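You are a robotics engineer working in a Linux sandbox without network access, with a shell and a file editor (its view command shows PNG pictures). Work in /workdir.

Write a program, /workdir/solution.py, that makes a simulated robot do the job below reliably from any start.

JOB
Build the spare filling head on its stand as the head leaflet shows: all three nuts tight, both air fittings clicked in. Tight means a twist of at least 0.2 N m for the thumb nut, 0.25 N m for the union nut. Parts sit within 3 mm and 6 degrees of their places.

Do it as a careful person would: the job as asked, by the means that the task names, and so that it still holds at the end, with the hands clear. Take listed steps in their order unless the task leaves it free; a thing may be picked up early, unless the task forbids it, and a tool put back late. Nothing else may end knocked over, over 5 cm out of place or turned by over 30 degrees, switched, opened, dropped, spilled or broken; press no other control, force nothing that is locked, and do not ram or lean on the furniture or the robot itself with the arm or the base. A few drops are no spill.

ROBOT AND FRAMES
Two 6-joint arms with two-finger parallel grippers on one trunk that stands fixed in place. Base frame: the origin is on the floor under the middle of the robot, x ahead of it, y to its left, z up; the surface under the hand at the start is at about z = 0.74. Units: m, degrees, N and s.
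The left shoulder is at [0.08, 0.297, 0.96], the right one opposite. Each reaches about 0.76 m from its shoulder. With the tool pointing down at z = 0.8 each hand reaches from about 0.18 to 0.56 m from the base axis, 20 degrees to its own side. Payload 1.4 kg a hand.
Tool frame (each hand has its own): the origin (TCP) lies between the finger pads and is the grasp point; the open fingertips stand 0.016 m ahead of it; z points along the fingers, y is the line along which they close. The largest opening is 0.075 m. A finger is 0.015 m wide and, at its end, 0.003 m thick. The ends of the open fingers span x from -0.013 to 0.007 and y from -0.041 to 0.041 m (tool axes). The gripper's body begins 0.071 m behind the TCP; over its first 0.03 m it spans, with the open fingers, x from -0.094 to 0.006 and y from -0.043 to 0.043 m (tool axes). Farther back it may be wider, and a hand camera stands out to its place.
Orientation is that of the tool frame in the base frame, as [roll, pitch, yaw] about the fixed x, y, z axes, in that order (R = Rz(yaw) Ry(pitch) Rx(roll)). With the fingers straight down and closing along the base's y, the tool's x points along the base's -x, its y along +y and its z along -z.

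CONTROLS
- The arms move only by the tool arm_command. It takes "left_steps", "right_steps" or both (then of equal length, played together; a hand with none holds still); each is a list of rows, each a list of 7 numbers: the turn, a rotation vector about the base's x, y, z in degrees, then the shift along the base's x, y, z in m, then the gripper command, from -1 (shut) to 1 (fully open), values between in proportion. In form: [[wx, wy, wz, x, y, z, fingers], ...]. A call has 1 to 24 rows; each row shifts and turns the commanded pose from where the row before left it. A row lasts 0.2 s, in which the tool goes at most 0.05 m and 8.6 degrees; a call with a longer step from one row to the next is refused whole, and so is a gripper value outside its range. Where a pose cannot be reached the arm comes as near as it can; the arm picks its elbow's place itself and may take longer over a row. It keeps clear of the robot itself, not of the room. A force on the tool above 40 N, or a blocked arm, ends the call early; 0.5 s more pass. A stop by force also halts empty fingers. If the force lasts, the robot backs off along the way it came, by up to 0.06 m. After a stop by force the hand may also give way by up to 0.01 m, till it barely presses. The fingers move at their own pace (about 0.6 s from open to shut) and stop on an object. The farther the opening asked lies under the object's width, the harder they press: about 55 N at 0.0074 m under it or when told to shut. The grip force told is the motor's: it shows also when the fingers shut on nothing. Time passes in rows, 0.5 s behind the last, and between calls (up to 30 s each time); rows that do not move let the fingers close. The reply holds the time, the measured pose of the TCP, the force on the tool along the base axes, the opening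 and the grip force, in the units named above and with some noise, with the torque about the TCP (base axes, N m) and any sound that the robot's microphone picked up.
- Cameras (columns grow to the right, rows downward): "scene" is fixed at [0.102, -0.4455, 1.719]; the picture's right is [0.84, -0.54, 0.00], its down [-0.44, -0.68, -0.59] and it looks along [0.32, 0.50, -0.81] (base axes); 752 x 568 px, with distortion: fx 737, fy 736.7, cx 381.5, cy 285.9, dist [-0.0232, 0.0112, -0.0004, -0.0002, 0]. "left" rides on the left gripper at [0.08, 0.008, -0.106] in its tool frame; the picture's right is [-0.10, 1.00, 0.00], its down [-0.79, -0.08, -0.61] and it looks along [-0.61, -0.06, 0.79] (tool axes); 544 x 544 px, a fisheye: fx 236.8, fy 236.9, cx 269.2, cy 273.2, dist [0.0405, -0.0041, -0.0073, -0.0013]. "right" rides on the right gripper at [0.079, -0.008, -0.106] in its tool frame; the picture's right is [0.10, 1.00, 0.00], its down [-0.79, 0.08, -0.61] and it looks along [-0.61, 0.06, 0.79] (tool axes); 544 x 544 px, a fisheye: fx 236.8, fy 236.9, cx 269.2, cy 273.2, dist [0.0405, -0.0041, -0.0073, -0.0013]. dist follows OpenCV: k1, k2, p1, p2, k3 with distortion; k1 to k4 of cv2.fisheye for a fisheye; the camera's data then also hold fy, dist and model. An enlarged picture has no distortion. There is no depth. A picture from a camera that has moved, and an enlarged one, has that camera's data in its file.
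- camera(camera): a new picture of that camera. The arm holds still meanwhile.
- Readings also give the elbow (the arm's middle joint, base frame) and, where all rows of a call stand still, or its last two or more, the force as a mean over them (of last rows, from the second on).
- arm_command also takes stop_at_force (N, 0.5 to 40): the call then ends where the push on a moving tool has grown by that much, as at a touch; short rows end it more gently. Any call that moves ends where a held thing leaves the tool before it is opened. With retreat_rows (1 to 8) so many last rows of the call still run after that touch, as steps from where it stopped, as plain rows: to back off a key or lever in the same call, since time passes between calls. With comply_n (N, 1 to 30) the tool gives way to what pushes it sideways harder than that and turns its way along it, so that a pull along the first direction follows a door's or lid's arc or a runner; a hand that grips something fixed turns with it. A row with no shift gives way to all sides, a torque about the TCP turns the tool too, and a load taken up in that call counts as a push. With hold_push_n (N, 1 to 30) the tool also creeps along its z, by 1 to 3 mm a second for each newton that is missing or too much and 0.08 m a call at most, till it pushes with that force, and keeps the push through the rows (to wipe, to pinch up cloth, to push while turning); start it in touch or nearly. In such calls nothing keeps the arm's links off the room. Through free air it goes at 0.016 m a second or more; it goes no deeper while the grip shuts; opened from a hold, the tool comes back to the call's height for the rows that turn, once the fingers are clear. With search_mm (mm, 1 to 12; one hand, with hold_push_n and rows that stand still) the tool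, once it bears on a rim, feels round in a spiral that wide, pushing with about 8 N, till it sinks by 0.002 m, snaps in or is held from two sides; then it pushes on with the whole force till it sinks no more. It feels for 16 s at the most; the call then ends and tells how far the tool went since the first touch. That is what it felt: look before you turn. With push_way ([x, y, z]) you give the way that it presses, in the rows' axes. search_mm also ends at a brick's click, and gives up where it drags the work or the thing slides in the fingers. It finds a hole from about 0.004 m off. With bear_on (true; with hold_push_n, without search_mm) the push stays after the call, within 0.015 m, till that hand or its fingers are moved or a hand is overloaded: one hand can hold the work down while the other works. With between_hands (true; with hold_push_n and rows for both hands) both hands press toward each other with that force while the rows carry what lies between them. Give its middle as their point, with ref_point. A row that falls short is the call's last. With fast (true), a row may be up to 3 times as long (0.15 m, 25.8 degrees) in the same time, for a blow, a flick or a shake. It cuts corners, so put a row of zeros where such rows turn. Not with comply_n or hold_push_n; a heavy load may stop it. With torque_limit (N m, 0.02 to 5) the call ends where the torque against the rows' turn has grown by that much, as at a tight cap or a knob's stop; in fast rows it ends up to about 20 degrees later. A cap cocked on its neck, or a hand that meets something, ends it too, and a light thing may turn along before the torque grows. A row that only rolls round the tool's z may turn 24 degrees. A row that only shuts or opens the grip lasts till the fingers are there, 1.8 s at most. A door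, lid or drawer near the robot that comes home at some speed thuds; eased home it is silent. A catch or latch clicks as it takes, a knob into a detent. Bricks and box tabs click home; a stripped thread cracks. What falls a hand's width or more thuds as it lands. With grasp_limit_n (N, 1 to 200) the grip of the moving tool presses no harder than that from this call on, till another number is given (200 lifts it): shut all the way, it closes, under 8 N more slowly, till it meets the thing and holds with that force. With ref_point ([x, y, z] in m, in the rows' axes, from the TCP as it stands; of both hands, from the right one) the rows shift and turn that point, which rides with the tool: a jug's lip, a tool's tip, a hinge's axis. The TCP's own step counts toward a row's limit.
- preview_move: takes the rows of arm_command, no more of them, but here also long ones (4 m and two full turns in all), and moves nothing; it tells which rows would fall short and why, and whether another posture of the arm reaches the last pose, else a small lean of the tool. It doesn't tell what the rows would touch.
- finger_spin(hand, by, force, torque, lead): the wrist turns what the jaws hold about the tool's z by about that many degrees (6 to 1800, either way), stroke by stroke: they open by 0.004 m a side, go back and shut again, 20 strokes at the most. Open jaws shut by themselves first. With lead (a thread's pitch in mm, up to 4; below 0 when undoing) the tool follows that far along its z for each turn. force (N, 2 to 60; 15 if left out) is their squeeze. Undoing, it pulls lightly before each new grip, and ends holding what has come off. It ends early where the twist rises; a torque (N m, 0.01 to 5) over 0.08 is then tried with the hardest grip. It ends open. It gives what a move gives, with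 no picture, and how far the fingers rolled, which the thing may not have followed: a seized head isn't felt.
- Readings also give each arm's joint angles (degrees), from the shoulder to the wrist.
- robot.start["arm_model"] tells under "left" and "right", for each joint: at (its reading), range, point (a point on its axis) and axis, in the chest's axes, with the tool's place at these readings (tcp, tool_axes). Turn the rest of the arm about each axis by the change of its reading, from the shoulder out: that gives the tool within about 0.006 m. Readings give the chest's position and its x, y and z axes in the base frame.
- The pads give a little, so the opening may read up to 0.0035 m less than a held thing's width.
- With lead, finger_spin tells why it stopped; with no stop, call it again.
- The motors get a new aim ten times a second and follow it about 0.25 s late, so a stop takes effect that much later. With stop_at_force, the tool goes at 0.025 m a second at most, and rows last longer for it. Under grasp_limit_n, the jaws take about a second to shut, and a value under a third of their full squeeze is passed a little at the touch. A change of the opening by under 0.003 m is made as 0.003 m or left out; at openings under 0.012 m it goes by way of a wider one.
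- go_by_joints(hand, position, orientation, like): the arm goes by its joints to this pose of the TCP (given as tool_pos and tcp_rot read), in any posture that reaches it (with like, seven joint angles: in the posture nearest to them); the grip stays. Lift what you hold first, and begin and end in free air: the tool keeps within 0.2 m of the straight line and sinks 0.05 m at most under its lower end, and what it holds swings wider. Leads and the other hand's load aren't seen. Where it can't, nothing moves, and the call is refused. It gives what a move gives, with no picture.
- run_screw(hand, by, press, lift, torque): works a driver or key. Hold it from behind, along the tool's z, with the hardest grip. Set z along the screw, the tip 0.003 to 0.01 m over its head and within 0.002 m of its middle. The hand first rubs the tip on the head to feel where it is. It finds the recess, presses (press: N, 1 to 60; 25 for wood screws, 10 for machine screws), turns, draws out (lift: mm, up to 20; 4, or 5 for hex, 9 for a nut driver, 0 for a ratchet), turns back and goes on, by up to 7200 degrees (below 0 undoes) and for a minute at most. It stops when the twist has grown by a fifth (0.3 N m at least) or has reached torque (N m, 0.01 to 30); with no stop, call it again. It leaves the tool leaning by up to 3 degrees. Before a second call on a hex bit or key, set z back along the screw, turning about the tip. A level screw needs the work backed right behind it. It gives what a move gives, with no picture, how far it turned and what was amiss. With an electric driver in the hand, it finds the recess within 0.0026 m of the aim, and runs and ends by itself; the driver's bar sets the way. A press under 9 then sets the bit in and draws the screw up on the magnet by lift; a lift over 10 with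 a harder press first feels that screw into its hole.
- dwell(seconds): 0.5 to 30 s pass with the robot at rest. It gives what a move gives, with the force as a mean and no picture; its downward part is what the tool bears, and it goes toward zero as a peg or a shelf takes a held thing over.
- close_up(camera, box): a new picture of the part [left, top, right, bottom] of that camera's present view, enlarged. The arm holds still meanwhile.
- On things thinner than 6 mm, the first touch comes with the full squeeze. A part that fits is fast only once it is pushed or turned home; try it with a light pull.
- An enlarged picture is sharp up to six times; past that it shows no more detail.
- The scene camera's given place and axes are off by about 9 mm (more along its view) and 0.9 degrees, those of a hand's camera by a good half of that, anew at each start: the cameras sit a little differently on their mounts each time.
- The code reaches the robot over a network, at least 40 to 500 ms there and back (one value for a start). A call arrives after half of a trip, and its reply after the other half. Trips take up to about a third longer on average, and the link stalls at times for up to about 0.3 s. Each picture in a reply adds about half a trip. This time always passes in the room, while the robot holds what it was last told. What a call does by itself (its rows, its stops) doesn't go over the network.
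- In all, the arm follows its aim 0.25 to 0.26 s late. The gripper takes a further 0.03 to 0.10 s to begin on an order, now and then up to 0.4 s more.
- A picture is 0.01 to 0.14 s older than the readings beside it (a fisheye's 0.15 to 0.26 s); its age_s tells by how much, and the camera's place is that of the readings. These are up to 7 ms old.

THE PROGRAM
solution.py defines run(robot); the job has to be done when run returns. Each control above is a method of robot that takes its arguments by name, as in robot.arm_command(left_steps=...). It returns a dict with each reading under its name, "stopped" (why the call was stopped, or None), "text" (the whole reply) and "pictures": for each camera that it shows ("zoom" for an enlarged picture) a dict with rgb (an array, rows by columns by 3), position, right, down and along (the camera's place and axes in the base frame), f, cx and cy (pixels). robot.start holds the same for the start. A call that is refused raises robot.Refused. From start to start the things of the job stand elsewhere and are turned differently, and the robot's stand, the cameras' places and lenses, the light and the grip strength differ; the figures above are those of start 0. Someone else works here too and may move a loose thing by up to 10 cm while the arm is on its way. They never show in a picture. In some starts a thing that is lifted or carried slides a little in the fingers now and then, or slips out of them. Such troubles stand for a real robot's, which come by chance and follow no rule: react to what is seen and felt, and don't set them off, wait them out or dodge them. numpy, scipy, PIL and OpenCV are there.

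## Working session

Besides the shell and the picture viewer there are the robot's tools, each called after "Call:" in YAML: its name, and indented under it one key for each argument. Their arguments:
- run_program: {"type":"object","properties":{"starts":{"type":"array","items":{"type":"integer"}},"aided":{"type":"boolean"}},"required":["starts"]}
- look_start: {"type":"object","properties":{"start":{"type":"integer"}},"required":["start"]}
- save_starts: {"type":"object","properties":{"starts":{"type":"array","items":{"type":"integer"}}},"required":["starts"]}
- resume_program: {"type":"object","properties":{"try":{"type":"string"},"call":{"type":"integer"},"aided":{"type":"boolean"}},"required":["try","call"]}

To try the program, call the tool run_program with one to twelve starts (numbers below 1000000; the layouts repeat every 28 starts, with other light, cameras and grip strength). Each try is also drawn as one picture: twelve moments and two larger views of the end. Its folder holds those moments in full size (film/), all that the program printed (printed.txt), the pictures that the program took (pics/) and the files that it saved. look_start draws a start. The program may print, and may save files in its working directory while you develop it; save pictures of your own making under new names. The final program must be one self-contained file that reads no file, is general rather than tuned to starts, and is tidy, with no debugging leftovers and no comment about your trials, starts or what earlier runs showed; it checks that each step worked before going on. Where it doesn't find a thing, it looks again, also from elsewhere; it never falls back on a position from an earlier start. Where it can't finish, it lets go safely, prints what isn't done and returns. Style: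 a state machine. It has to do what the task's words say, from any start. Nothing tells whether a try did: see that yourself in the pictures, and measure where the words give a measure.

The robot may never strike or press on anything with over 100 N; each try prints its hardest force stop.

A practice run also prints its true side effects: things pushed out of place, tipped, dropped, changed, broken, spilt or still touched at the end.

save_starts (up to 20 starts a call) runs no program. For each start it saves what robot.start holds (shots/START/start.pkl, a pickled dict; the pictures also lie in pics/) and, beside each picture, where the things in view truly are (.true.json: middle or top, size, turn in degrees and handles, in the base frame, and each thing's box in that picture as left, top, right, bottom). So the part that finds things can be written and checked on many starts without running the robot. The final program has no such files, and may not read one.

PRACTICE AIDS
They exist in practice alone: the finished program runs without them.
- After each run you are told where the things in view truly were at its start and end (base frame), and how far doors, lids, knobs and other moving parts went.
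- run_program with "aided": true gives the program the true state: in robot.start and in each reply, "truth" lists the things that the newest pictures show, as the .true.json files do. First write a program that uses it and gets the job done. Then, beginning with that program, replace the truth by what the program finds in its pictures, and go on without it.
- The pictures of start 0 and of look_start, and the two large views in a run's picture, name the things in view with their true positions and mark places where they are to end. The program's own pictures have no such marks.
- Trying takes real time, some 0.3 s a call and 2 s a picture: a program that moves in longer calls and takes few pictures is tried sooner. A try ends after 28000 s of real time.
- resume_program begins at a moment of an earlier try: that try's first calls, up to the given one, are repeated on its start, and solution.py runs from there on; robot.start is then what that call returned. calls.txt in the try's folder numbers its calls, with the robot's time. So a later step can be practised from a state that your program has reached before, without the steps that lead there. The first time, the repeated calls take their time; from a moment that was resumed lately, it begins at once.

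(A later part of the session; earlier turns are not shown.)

```bash
cd /workdir && cat src/c_models.py | cut -c1-200
```

```text
# --------------------------------------------------------------------------
# The bench and the parts (mm). World axes: the origin is on the table under
# the middle of the stand, x runs along it to the valve's end, z is up.
# --------------------------------------------------------------------------

NOTHING, BEIGE, GREY, SLATE, STEEL, LIGHT, WHITE, BLACK, NAVY, BLUE, RED, OCHRE, YELLOW, BROWN, DARK, PRINT = range(16)
POST_X, VALVE_X, WINDOW_X, EYE_X = 115, 35, -36, -80


def rod(radius, bottom, top, paint, at=(0, 0)):
    return Lathe([(0, bottom, paint), (radius, bottom), (radius, top), (0, top)], at)


def ring(inner, outer, height, paint):
    return Lathe([(inner, 0, paint), (outer, 0), (outer, height), (inner, height)])


def box(xs, ys, zs):
    return list(itertools.product(xs, ys, zs))


def fitting(spigot, collar, paint):
    return Shape(Lathe([(0, 0, STEEL), (spigot - 1, 0), (spigot, 1), (spigot, 9), (collar, 9), (collar, 13.5),
                        (collar - 0.7, 13.5, paint), (collar - 0.7, 28.5, STEEL), (collar - 0.6, 31),
                        (2, 31, DARK), (2, 20), (0, 20)]))


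TABLE = Shape(Slab(np.array([[1300, 430], [-428, 430], [-428, -269.5], [1300, -269.5]]), 0, 0, BEIGE))
STAND = Shape(Slab(rectangle(279.5, 100, 8), 0, 8, GREY),
              Slab(rectangle(93.5, 68, 4, (VALVE_X, 0)), 8, 13, BLACK, [rectangle(81.7, 56, 0, (VALVE_X, 0))]),
              Slab(rectangle(70, 16, 0, (-59.6, -35.6)), 8.2, 8.2, YELLOW),
              *[rod(4.5, 8, 10.5, STEEL, (x, y)) for x in (-128, 128) for y in (-38, 38)])
POST = Shape(Lathe([(0, 8, STEEL), (14.2, 8), (14.2, 12), (9.9, 12), (9.9, 78), (3.95, 78), (3.95, 113),
                    (2.8, 114.2), (0, 114.2)]))
HOLDER = Shape(Slab(rectangle(130, 240, 6), 0, 22, SLATE, [rectangle(33, 29, 0, (30, 0))],
                    [(-35, 85, 11.2), (35, 85, 9), (-35, -85, 6.3), (35, -85, 4.3), (-40, 0, 3.3)]))
REST = Shape(*[Slab(rectangle(7, 60, 0, (x, 0)), 0, 8, LIGHT) for x in (-12, 12)], Slab(rectangle(17, 10), 0, 4, LIGHT))
LEAFLET_EDGES = Shape(Wire([(-210.5, 0, 2), (210.5, 0, 2), (210.5, 151, 263), (-210.5, 151, 263), (-210.5, 0, 2)]))
LEAFLET = Shape(Hull(box((-211, 211), (0, 6), (0,)) + box((-211, 211), (152, 156), (263,)), PRINT),
                Hull(box((-211, 211), (2, 200), (0, 2)), NOTHING))
SURROUNDINGS = Shape(Hull(box((-428, 1300), (-269.5, 430), (-300, -0.2)), NOTHING),
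                     Hull(box((-1400, -470), (-38, 450), (-700, 1300)), NOTHING),
                     Hull(box((560, 1000), (-200, 420), (0, 120)), NOTHING),
                     Hull(box((-1400, 1400), (428, 500), (-700, 1300)), NOTHING))

BUFFER = Shape(ring(4.5, 11, 12, BLACK))
DISH = Shape(Slab(rectangle(80, 54, 5), 0, 18, NAVY, [rectangle(76.4, 50.4, 3.2)]),
             Hull(box((-38.2, 38.2), (-25.2, 25.2), (0, 2)), NAVY))
PLATE = Shape(Slab(rectangle(260, 60, 5), 0, 10, LIGHT, [rectangle(33, 29, 0, (WINDOW_X, 0))],
                   [(POST_X, 0, 4.5), (-POST_X, 0, 4.5), (EYE_X, 0, 6.3), (VALVE_X, 0, 24.9)]),
              *[rod(2.3, 10, 16.7, STEEL, (VALVE_X + x, 0)) for x in (-32, 32)])
THUMB_NUT = Shape(Lathe([(4.2, 0, OCHRE), (7.5, 0), (7.5, 7.4), (12.9, 7.4), (12.9, 19.9), (4.2, 19.9, DARK)]))
VALVE_BODY = Shape(Lathe([(11.3, 0, STEEL), (23, 0), (24.4, 1.5), (24.4, 54.5), (28, 54.5), (28, 58.3), (24.4, 58.3),
                          (24.4, 78.8), (21, 78.8, DARK), (21, 4), (11.3, 4)]),
                   *[Slab(rectangle(14, 22.2, 0, (side * 31.4, 0)), 54.5, 62.5, STEEL, [], [(side * 32.2, 0, 3)])
                     for side in (-1, 1)])
LINER = Shape(Lathe([(6, 0, WHITE), (9, 0), (10.5, 2), (10.5, 16), (19, 16), (20.4, 18), (20.4, 103),
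                     (15, 103, LIGHT), (15, 30), (6, 20, DARK)]))
STEM = Shape(Lathe([(0, 0, STEEL), (7.7, 0), (8.7, 1), (8.7, 26), (5, 26), (5, 56.2), (14.2, 56.2), (14.2, 59.6),
                    (5, 59.6), (5, 96.8), (3.8, 98), (0, 98)]))
GASKET = Shape(ring(21, 24.4, 5, RED))
SPRING = Shape(Lathe([(10.4, 0, STEEL), *[(12.4, 5.1 * coil) for coil in range(6)], (10.4, 25.5)]))
SPRING_WIRE = Shape(Coil(11.5, 1.9, [(0, 1.1), (0.76, 2), (4.91, 23.5), (5.67, 24.4)], STEEL))
CYLINDER = Shape(Lathe([(0, 10, LIGHT), (21, 10), (21, 0), (24.5, 0), (24.5, 14), (20, 14), (20, 22, NAVY),
                        (20, 34, LIGHT), (20, 48), (4.3, 48), (4.3, 38), (0, 38)]))
UNION_NUT = Shape(Lathe([(25, 0, STEEL), (29.2, 0), (29.2, 30.7), (28.6, 33.8), (20.5, 33.8), (20.5, 30.5),
                         (25, 30.5)]))
PHOTO_EYE = Shape(Lathe([(0, 0, STEEL), (5, 0), (5.9, 1), (5.9, 20), (8.3, 20), (8.3, 23.7), (7.35, 23.7, YELLOW),
                         (7.35, 43.8), (5.5, 45.9), (0, 45.9)]))
CAP_GRIPPER = Shape(Slab(rectangle(42, 38), 58.8, 63.3, LIGHT), Slab(rectangle(31.8, 27.8), 22, 58.8, LIGHT),
                    Slab(rectangle(31.8, 27.8), 63.3, 80, LIGHT, [], [(0, 0, 3.3)]),
                    *[Slab(rectangle(10.7, 22, 0, (x, 0)), 0, 22, BROWN) for x in (-9.7, 9.7)])
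BLACK_FITTING = fitting(2.9, 7, BLACK)
BLUE_FITTING = fitting(3.9, 8, BLUE)
SHELVES = (TABLE, STAND, HOLDER, REST, PLATE, DISH)
```

```bash
cd /workdir && ls && wc -l src/*.py && ls runs | tail -12 && cat dev/mk.sh
```

```text
dev
pics
runs
shots
solution.py
src
start0
   196 src/a_geom.py
   301 src/b_shapes.py
    77 src/c_models.py
    73 src/c_robot.py
   322 src/d_view.py
    92 src/e_calib.py
   218 src/f_arm.py
   171 src/g_parts.py
   110 src/h_sight.py
   237 src/i_find.py
   287 src/j_plan.py
   484 src/k_job.py
  2568 total
025_start7
026_start0
026_start7
027_start0
028_start10
028_start12
028_start15
028_start18
028_start19
028_start2
028_start3
028_start5
#!/bin/bash
# usage: mk.sh [extra files]; RES=runs/NNN_startS/ck/N.pkl
cd /workdir; cat src/*.py dev/spy.py dev/spy_job.py "$@" > solution.py; echo "RESUME='/workdir/$RES'" >> solution.py; python -c "compile(open('solution.py').read(),'s','exec')"
python dev/lint.py
```

```bash
cd /workdir && cat src/k_job.py
```

```text
# --------------------------------------------------------------------------
# The state machine
# --------------------------------------------------------------------------

State = enum.Enum("State", "ORIENT SURVEY CHOOSE SEEK REACH GRASP CARRY SET_DOWN INSERT SCREW CLICK RELEASE CHECK RECOVER FINISH END")


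class Job:
    """Each state is a method of the same name that returns the next state."""
    MOST_TROUBLES = 40
    LOOKOUTS = np.array([(-300, 90, 0), (-300, -170, 0), (-40, -170, 0), (-40, 70, 0),
                         (200, 70, 0), (200, -170, 0), (420, -170, 0), (420, 90, 0)]) * MM

    def __init__(self, robot):
        self.robot, self.world = robot, World()
        ahead = hinge(2, -90 * DEG, (0.52, 0.12, 0.74))
        self.calibration = Calibration({hand: Chain(robot.start, hand) for hand in HANDS}, inv(ahead))
        self.arms = {hand: Arm(robot, hand, self.calibration) for hand in HANDS}
        self.arms["left"].mate, self.arms["right"].mate = self.arms["right"], self.arms["left"]
        self.eyes = Eyes(robot, self.arms, self.calibration, self.world)
        self.planner = Planner(self.arms, self.calibration, self.world)
        self.finder = Finder(self.world)
        self.move, self.troubles, self.oriented, self.doubted, self.bound = None, 0, False, set(), {}

    def run(self, state=State.ORIENT):
        while state is not State.END:
            try:
                state = getattr(self, state.name.lower())()
            except (Trouble, self.robot.Refused) as trouble:
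                print(f"{state.name}: {trouble}")
                self.troubles += 1
                state = State.END if state is State.FINISH else State.RECOVER
            if self.troubles >= self.MOST_TROUBLES and state is not State.END:
                state = State.FINISH

    @property
    def arm(self):
        return self.move.arm

    @property
    def part(self):
        return self.move.part

    # ---- getting about

    def facing(self, arm, target, out, height, tilt, aside=0.0, twist=0.0):
        """The posture with the tool so far out from the shoulder toward a target."""
        turn = bearing(target - arm.foot)
        return arm.solve(pose(arm.foot + heading(turn + aside) * out + EZ * height, leaning(turn + twist, tilt)))

    def apart(self, arm, q, mate_q):
        mate = arm.mate
        return clearance(*arm_balls(arm.frames(q[None]), OPEN), arm_bodies(mate.frames(mate_q), mate.opening), 0.1)[0]

    def travel(self, arm, q, pace=1.0, onward=()):
        """Goes to a posture; the other arm makes room for it and for the postures that are to follow."""
        mate, self.bound[arm] = arm.mate, arm.frames(q)[-1]
        crowded = min(self.apart(arm, at, mate.q) for at in (q, *onward)) < 25 * MM
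        way = None if crowded and not (mate.parked or mate.part) else self.planner.route(arm, q)
        for who in (mate, arm):
            retreat = None if way or who.parked or who.part else self.planner.route(who, who.park)
            if retreat:
                who.glide(retreat)
                way = self.planner.route(arm, q)
        if way is None:
            raise Trouble(f"no free way for the {arm.hand} arm")
        arm.glide(way, pace)

    def spread(self, arm, opening):
        """Sets the opening for the next move, after rising to where the fingers have room for it."""
        openings, bodies = np.linspace(arm.opening, opening, 4), self.world.bodies()
        for way in self.planner.ladder(arm, arm.q):
            if min(self.planner.slack(arm, way[-1][None], width, bodies, 10 * MM)[0] for width in openings) > 4 * MM:
                if way[1:]:
                    arm.glide(way[1:], 0.4)
                break
        arm.grip = opening

    def shift(self, arm, vector, pace=0.4):
        arm.glide(arm.line(shifted(arm.T, vector)), pace, free=False)

    def post_watcher(self):
        """Brings the idle hand to where its camera sees the part's place from the side."""
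        arm, part, mate = self.arm, self.part, self.arm.mate
        lift = EZ * (part.kind.gates[0] - part.kind.drop + 4 * MM)
        working, last = arm.solve([shifted(self.move.place, lift), self.move.place])
        ghost = Body(part.shape, shifted(self.move.place, lift) @ arm.hold)
        bodies = self.world.bodies(part)

        def merit(q):
            if mate.chain.room(q) < 4 * DEG or min(self.apart(mate, q, at) for at in (arm.q, working, last)) < 35 * MM:
                return 0
            if self.planner.slack(mate, q[None], mate.opening, bodies, 30 * MM)[0] < 20 * MM:
                return 0
            view = self.eyes.view(mate.hand, postures={arm.hand: working, mate.hand: q})
            points = apply(ghost.T, part.kind.points)
            sideways = abs(unit(ghost.middle - view.eye) @ self.move.place[:3, 1])
            return self.eyes.visible(view, points, bodies).mean() * (0.3 + sideways) / (0.2 + norm(ghost.middle - view.eye))

        posts = [self.facing(mate, ghost.middle, out, height, 50 * DEG, aside * DEG) for out in (0.27, 0.33, 0.4)
                 for height in (0.18, 0.24, 0.3) for aside in (-18, 0, 18)]
        best = max(posts, key=merit)
        if merit(best) > 1.25 * merit(mate.q):
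            self.spread(mate, OPEN)
            self.travel(mate, best)

    # ---- looking

    def look(self, part):
        """Enlarged, registered views of a part at the stand from the cameras that can see it."""
        points = apply(part.T, part.kind.points)
        low, high = points.min(0) - 18 * MM, points.max(0) + [18 * MM, 18 * MM, 0]
        region = np.array(box(*zip(low - EZ * 20 * MM, high)))
        views = []
        for camera in (*HANDS, "scene"):
            if self.eyes.visible(self.eyes.view(camera), points, self.world.bodies(part)).mean() > 0.1:
                view = self.eyes.zoom(camera, region)
                if self.eyes.register([view], part):
                    views.append(view)
        return views

    def measure(self, part, shift, turn):
        """Corrects the pose of a part at the stand, expected within a shift and a turn."""
        if not part.adopt(part.sight(self.look(part), self.world.bodies(), np.diag([shift] * 3 + [turn] * 3))):
            raise Trouble(f"the {part.kind.name} is not seen where it should be")
        if self.arm.part is part:
            self.arm.carry(part)

    def eye_on(self, arm, part, spread):
        """Corrects the pose of a part by one hand's own picture; tells if it may well be there."""
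        if self.eyes.visible(self.eyes.view(arm.hand), apply(part.T, part.kind.points), self.world.bodies(part)).mean() < 0.4:
            return True
        view = self.eyes.zoom(arm.hand, part.middle + unit(part.shape.corners - part.shape.middle) * (part.shape.radius + 20 * MM))
        return part.adopt(part.sight([view], self.world.bodies(), spread))

    # ---- states

    def clear_scene(self):
        """Folds the arms out of the scene camera's view."""
        for arm in self.arms.values():
            if not arm.parked:
                self.travel(arm, arm.park)

    def sight_from_above(self):
        self.clear_scene()
        cells = self.world.grid(30 * MM).reshape(-1, 3) + EZ * 20 * MM
        views = [self.eyes.take("scene")] + self.eyes.tiles("scene", cells, 2.5, 7)
        if self.eyes.register(views):
            self.eyes.scene = views[0].T
            return views
        return None

    def sight_of(self, target, stretch):
        """Views of the table round a target from the nearer hand, or None."""
        arm = min(self.arms.values(), key=lambda arm: norm(arm.foot - target))
        share = np.interp(norm(arm.foot - target), [0.2, 0.6], [0, 1])
        for out, height in itertools.product((stretch, stretch / 2, 0), (0.25, 0.29, 0.33)):
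            q = self.facing(arm, target, 0.22 + share * (0.19 + out), height, share * (32 + 100 * out) * DEG)
            if arm.chain.room(q) > 3 * DEG and self.planner.slack(arm, q[None], OPEN, self.world.bodies(), 0.1)[0] > 15 * MM:
                self.travel(arm, q)
                cells = self.world.grid(25 * MM).reshape(-1, 3) + EZ * 20 * MM
                whole = self.eyes.take(arm.hand)
                views = [whole] + self.eyes.tiles(arm.hand, cells[np.linalg.norm(cells - target, axis=1) < 0.26], 3.2, 4)
                return views if self.eyes.register(views) else None
        return None

    def orient(self):
        for arm in self.arms.values():
            arm.retake()
            arm.grip = 30 * MM
            arm.glide([arm.FOLDED, arm.park])
        self.eyes.find_bench()
        for hand, arm in self.arms.items():
            far = min(norm(arm.foot) - 0.03, 0.52)
            arm.glide([arm.FOLDED, self.facing(arm, np.zeros(3), np.clip(far - 0.1, 0.3, 0.42), 0.23, 20 * DEG)])
            self.eyes.find_mount(hand)
            self.eyes.register([self.eyes.take(hand)])
            for out, height, tilt, twist in ((0.33, 0.18, 0, 55), (far, 0.17, 40, 0), (0.33, 0.18, 10, -55), (0.33, 0.22, 55, 0)):
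                self.travel(arm, self.facing(arm, np.zeros(3), out, height, tilt * DEG, twist=twist * DEG))
                self.eyes.register([self.eyes.take(hand), self.eyes.zoom(hand, STAND.corners)])
            arm.grip = OPEN
            self.travel(arm, arm.park)
        self.oriented = True
        return State.SURVEY

    def survey(self):
        """Finds all loose parts anew; if one is missing, it looks again from other places."""
        self.finder.charts, self.finder.former = [], [(part.kind, part.T) for part in self.world.loose()]
        for scatter in (0, 70 * MM):
            for target in (None, *self.LOOKOUTS + scatter * RANDOM.uniform(-1, 1, self.LOOKOUTS.shape) * [1, 1, 0]):
                views = self.sight_from_above() if target is None else self.sight_of(target, 2 * scatter)
                if views:
                    self.finder.chart(views)
            for part in () if scatter else self.world.loose():
                part.T = None
            for chart in self.finder.charts:
                chart.add(self.world.loose())
            self.finder.search()
            if all(part.T is not None for part in self.world.parts):
                break
        self.finder.charts = []
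        return State.CHOOSE

    def choose(self):
        part = next((part for part in self.world.parts if not part.done), None)
        if part is None:
            return State.FINISH
        self.move = None
        if part.T is None:
            self.move = Move(0, part, self.arms["left"], 0, OPEN, None, None, part.seat, True)
            return State.SEEK
        if part.seated:
            self.move = self.planner.sweep(part)
            return State.SCREW
        for loose in self.world.loose() if part.shape in (DISH, PLATE) else ():
            if self.move is None and loose is not part and not loose.handled and self.planner.in_the_way(loose):
                self.move = self.planner.stage(loose)
        self.move = self.move or self.planner.plan(part)
        if self.move is None:
            raise Trouble(f"no way to take the {part.kind.name}")
        return State.REACH

    def seek(self):
        """Turns both hand cameras to the seat of a part that is nowhere else to be found."""
        print(f"SEEK: the {self.part.kind.name} is not on the bench")
        self.troubles += 5
        for arm in self.arms.values():
            out, height = RANDOM.uniform((0.27, 0.2), (0.33, 0.3))
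            self.travel(arm, self.facing(arm, self.part.seat[:3, 3], out, height, 40 * DEG))
        self.part.T = self.part.seat
        return State.CHECK

    def holding(self):
        """Tells by the fingers' opening if the part is between them."""
        arm, width = self.arm, self.move.width
        return max(width - 5.5 * MM, 0.8 * MM) < arm.opening < width + 3 * MM

    def grasp_pose(self):
        """The tool's pose on the part; at a lying part the fingertips stay just off what it lies on."""
        T = self.part.T @ self.move.grip
        sunk = self.part.floor(self.part.T) - apply(T, both_fingers(self.move.width)[:, :3])[:, 2].min()
        return shifted(T, EZ * max(0, sunk + 0.3 * MM) * (self.part.T[2, 2] < 0.9))

    def reach(self):
        arm, part = self.arm, self.part
        self.spread(arm, self.move.opening)
        self.travel(arm, arm.solve(shifted(self.grasp_pose(), EZ * HOVER)), onward=[arm.solve(self.grasp_pose())])
        views = [self.eyes.take(arm.hand), self.eyes.take("scene")]
        self.eyes.register(views[:1])
        for moved in set(self.finder.gone(views)) - self.doubted:
            self.doubted.add(moved)
            raise Trouble(f"the {moved.kind.name} has been moved")
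        if not self.eye_on(arm, part, np.diag([3 * MM, 3 * MM, 1.5 * MM, 0.4 * DEG, 0.4 * DEG, 1.5 * DEG])):
            self.finder.refuted.append((part.kind, part.T))
            raise Trouble(f"the {part.kind.name} is not where it seemed to be")
        return State.GRASP

    def grasp(self):
        arm, part, move = self.arm, self.part, self.move
        T = self.grasp_pose()
        for lift in (24 * MM, 12 * MM) if move.tight else ():
            arm.settle(shifted(T, EZ * lift), PAD, along=3 * MM)
        arm.glide(arm.line(shifted(T, EZ * 1.5 * MM)), 0.25)
        arm.settle(T, PAD, across=1.5 * MM)
        self.eye_on(arm, part, np.diag([1.5 * MM] * 3 + [0.3 * DEG] * 3))
        arm.settle(self.grasp_pose(), PAD, across=1.2 * MM)
        arm.fingers(0, part.kind.squeeze)
        arm.relax()
        part.handled += 1
        askew = abs(move.grip[2, 1]) > (0.2 if arm.opening > move.width + 3 * MM else 0.8)
        if askew:
            move.width = max(arm.opening, 10 * MM)
        if not self.holding():
            raise Trouble(f"the fingers are {arm.opening / MM:.0f} mm apart on the {part.kind.name}")
        move.origin, self.doubted, arm.heard = part.T, set(), ""
        arm.carry(part)
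        if askew:
            self.planner.aside(move)
        else:
            pinched = apply(move.grip, PAD)
            arm.hold = turned(arm.hold, swing(arm.hold[:3, 2], arm.hold[:3, 2] * [1, 0, 1]), apply(arm.hold, pinched))
            arm.hold[1, 3] -= apply(arm.hold, pinched)[1]
        if move.final and part.entered and not part.kind.drop and part.handled % 2 == 0:
            return State.INSERT
        self.shift(arm, EZ * HOVER, 0.25)
        if not self.holding():
            raise Trouble(f"the {part.kind.name} did not come along")
        return State.CARRY

    def carry(self):
        arm, part, move = self.arm, self.part, self.move
        lift = self.planner.entry(part) if move.final else HOVER
        goal = part.kind.nearest(shifted(move.goal, EZ * lift), move.place @ arm.hold)
        if part.entered:
            self.shift(arm, EZ * (self.planner.entry(part) - self.height()), 0.25)
        self.travel(arm, arm.solve(goal @ inv(arm.hold)), 0.8, [arm.solve(move.place)])
        return State.INSERT if move.final else State.SET_DOWN

    def tool_for(self, goal, lift=0.0):
        return self.part.kind.nearest(shifted(goal, EZ * lift), self.part.T) @ inv(self.arm.hold)

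    def set_down(self):
        arm, part = self.arm, self.part
        self.eye_on(arm, part, np.diag([2 * MM] * 3 + [2 * DEG] * 3))
        arm.carry(part)
        arm.press(arm.line(self.tool_for(self.move.goal, -1.5 * MM)), PAD, 1.5, pace=0.2)
        return State.RELEASE

    def align(self, gate, guided=False):
        """Brings the part just over a gate, so that a dip of the shoulder lands it in the middle."""
        arm, part = self.arm, self.part
        nose, over, across = EZ * part.kind.nose, 5 * MM, 1.5 * MM if guided else 0.45 * MM
        for attempt in range(6):
            point = apply(arm.hold, nose)
            way = EZ if guided else arm.jacobian(arm.q, point)[:3, 1]
            way = unit(way * np.sign(way[2]))
            goal = shifted(self.tool_for(part.seat, gate), way * over)
            miss = apply(goal, point) - apply(arm.T, point)
            if attempt and norm(np.cross(miss, way)) < across + 0.1 * MM * (attempt + 1) and abs(miss @ way) < 4 * MM:
                return
            if norm(miss) > 8 * MM or miss[2] > over - MM:
                arm.glide(arm.line(shifted(goal, EZ * 2 * MM)), 0.25, free=miss[2] < 0)
            arm.settle(goal, point, way, across, 2.5 * MM, part.kind.turn, tries=10, sink=over - 0.5 * MM)
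            self.measure(part, 1.3 * MM, 1 * DEG)

    def height(self):
        return self.part.T[2, 3] - self.part.seat[2, 3]

    def dip(self, depth, pushes):
        """Lowers the part by the shoulder alone, pushing harder while it hangs; tells if it got down."""
        arm = self.arm
        point = apply(arm.hold, EZ * self.part.kind.nose)
        goal = arm.q + np.eye(6)[1] * (depth - self.height()) / arm.jacobian(arm.q, point)[2, 1]
        for force, shake in pushes:
            if self.height() > depth + 2.2 * MM:
                arm.press([goal], point, force, shake, 2, pace=0.15)
        return self.height() <= depth + 2.2 * MM

    def insert(self):
        arm, part, kind = self.arm, self.part, self.part.kind
        self.post_watcher()
        self.measure(part, 3.2 * MM, 2 * DEG)
        for gate in kind.gates[kind.gates < self.height() + 3 * MM]:
            for attempt in range(5):
                self.align(gate, guided=gate < kind.gates[0])
                if self.dip(max(gate - (3.7 if kind.click else 5) * MM, kind.drop), ((1, 0), (3, 0.6 * DEG), (5, 1.6 * DEG))):
                    break
                self.shift(arm, EZ * (gate + 5 * MM - self.height()))
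            else:
                raise Trouble(f"the {kind.name} does not go in")
        if kind.coil:
            self.align(2.5 * MM)
            self.dip(MM, [(0.5, 0)])
        for force, shake in () if kind.coil else ((2, 0), (5, 0.6 * DEG), (8, 1.6 * DEG)):
            if self.height() > kind.drop + kind.thread + MM:
                way = arm.line(self.tool_for(part.seat, kind.drop + kind.thread))
                arm.press(way, apply(arm.hold, EZ * kind.nose), force, shake, 2)
        arm.relax()
        if not part.entered:
            raise Trouble(f"the {kind.name} has missed its seat")
        return State.CLICK if kind.click else State.RELEASE

    def screw(self):
        """Runs a nut down with a grip that slips at a safe torque; once the nut resists, it grips harder."""
        arm, part, kind, move, tools = self.arm, self.part, self.part.kind, self.move, self.move.grip
        self.spread(arm, move.opening)
        point, left, torque, proofs = inv(tools[0])[:3, 3], self.height(), 0, 0
        postures = arm.solve(shifted(part.seat, EZ * left) @ tools)
        self.travel(arm, arm.solve(shifted(part.seat @ tools[0], EZ * (left + HOVER))), onward=postures)
        arm.glide(arm.line(shifted(part.seat @ tools[0], EZ * left)), 0.25)
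        idle = [arm.stroke(postures, point, 0)]
        while proofs < 2:
            if left < -2 * kind.pitch:
                raise Trouble(f"the {kind.name} does not come tight")
            proving, part.T = torque > 0.13 and left < 1.5 * MM, shifted(part.seat, EZ * max(left, 0))
            postures = arm.solve(part.T @ tools[-6 * proving:])
            arm.glide(list(postures[-2::-1]))
            arm.fingers(0, (0.85 + 0.6 * proving) / move.width + 3)
            if not self.holding():
                raise Trouble(f"the fingers miss the {kind.name}")
            reading = arm.stroke(postures, point, 4)
            torque = reading - np.median(idle)
            idle += [reading - 0.04] * int(left > 2 * MM)
            proofs = proofs + 1 if proving and torque > kind.torque + 0.03 else 0
            left -= kind.pitch * (len(postures) - 1) / 36
            arm.relax()
            arm.fingers(move.opening)
        part.firm = True
        self.shift(arm, EZ * HOVER, 0.25)
        return State.CHECK

    def snapped(self):
        return self.part.kind.click and ("snap" in self.arm.heard or "click" in self.arm.heard)

    def click(self):
        """Presses a fitting harder and harder till it is heard to snap in."""
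        arm, part = self.arm, self.part
        for force in (12, 19, 26, 32):
            with contextlib.suppress(Stop):
                arm.press([arm.solve(shifted(arm.T, -EZ * max(self.height(), MM)))], arm.hold[:3, 3], force, 0.5 * DEG)
            arm.relax()
            if self.snapped():
                return State.RELEASE
            self.measure(part, 1.5 * MM, 2 * DEG)
            if self.height() > 4 * MM:
                break
        raise Trouble(f"the {part.kind.name} does not click in")

    def release(self):
        arm = self.arm
        self.part.firm |= self.snapped()
        arm.relax()
        arm.carry(None)
        arm.fingers(self.move.width + 11 * MM)
        self.shift(arm, EZ * HOVER, 0.25)
        if self.move.final:
            return State.CHECK
        self.part.T = shifted(self.part.kind.nearest(self.move.goal, self.part.T), gap(self.move.goal, self.part.T)[0] * [1, 1, 0])
        return State.CHOOSE

    def check(self):
        """Looks for the part in its seat and on the way into it; one that sits badly is taken up again."""
        part, kind, fits = self.part, self.part.kind, []
        home = part.T = kind.nearest(shifted(part.seat, EZ * np.clip(self.height(), 0, kind.thread)), part.T)
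        if not (kind.click and part.firm):
            views = self.look(part)
            for T in (home, *[kind.nearest(shifted(part.seat, EZ * gate), home) for gate in kind.gates]):
                if not fits or fits[0].credit < 0.6:
                    part.T = T
                    fits.append(part.sight(views, self.world.bodies(), np.diag([1.5 * MM, 1.5 * MM, 2.5 * MM] + [2 * DEG] * 3)))
            if not part.adopt(max(fits, key=lambda fit: fit.credit + 0.04 * (fit is fits[0]))):
                part.T, part.seated = None, False
                raise Trouble(f"the {kind.name} is not seen in its place")
        shift, turn = gap(kind.nearest(part.seat, part.T), part.T)
        centred = not kind.coil or norm(shift[:2]) < (1 + 0.4 * part.handled) * MM
        level = -2.6 * MM < shift[2] < kind.thread + 2.6 * MM and norm(turn) < 6 * DEG
        part.firm &= shift[2] < 2.6 * MM or not kind.thread
        part.seated = centred and level and (part.firm or not kind.click)
        part.done = part.seated and part.firm
        if part.done:
            self.planner.failures.clear()
        elif not part.seated:
            print(f"CHECK: the {kind.name} is {norm(shift) / MM:.1f} mm and {norm(turn) / DEG:.0f} degrees off")
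            self.troubles += 1
        return State.CHOOSE

    def recover(self):
        """With the part still in hand, tries again or puts it back; else frees the hand and surveys the bench."""
        if self.move is None:
            return State.SURVEY if self.oriented else State.ORIENT
        arm, part, move = self.arm, self.part, self.move
        move.setbacks += 1
        self.planner.failures.append((arm, self.bound[arm]))
        if arm.part and self.holding() and move.setbacks < 4 and not self.snapped():
            if move.setbacks > 1:
                move.goal, move.place, move.final = move.origin, move.origin @ inv(arm.hold), False
            return State.CARRY
        if arm.part and move.final and norm((part.middle - part.seat[:3, 3])[:2]) < 15 * MM and move.setbacks < 6:
            return State.RELEASE
        if arm.part:
            arm.carry(None)
            part.T = None
        if arm.grip < move.width:
            arm.fingers(move.opening)
        self.move = None
        self.travel(arm, arm.park, 0.5)
        return State.SURVEY

    def finish(self):
        undone = [part.kind.name for part in self.world.parts if not part.done]
        print("Not done: " + ", ".join(undone) if undone else "The filling head is built.")
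        for arm in self.arms.values():
            arm.carry(None)
            arm.fingers(max(arm.grip, arm.opening + 10 * MM))
            way = self.planner.route(arm, arm.park)
            if way:
                arm.glide(way)
        return State.END


def run(robot):
    Job(robot).run()
```

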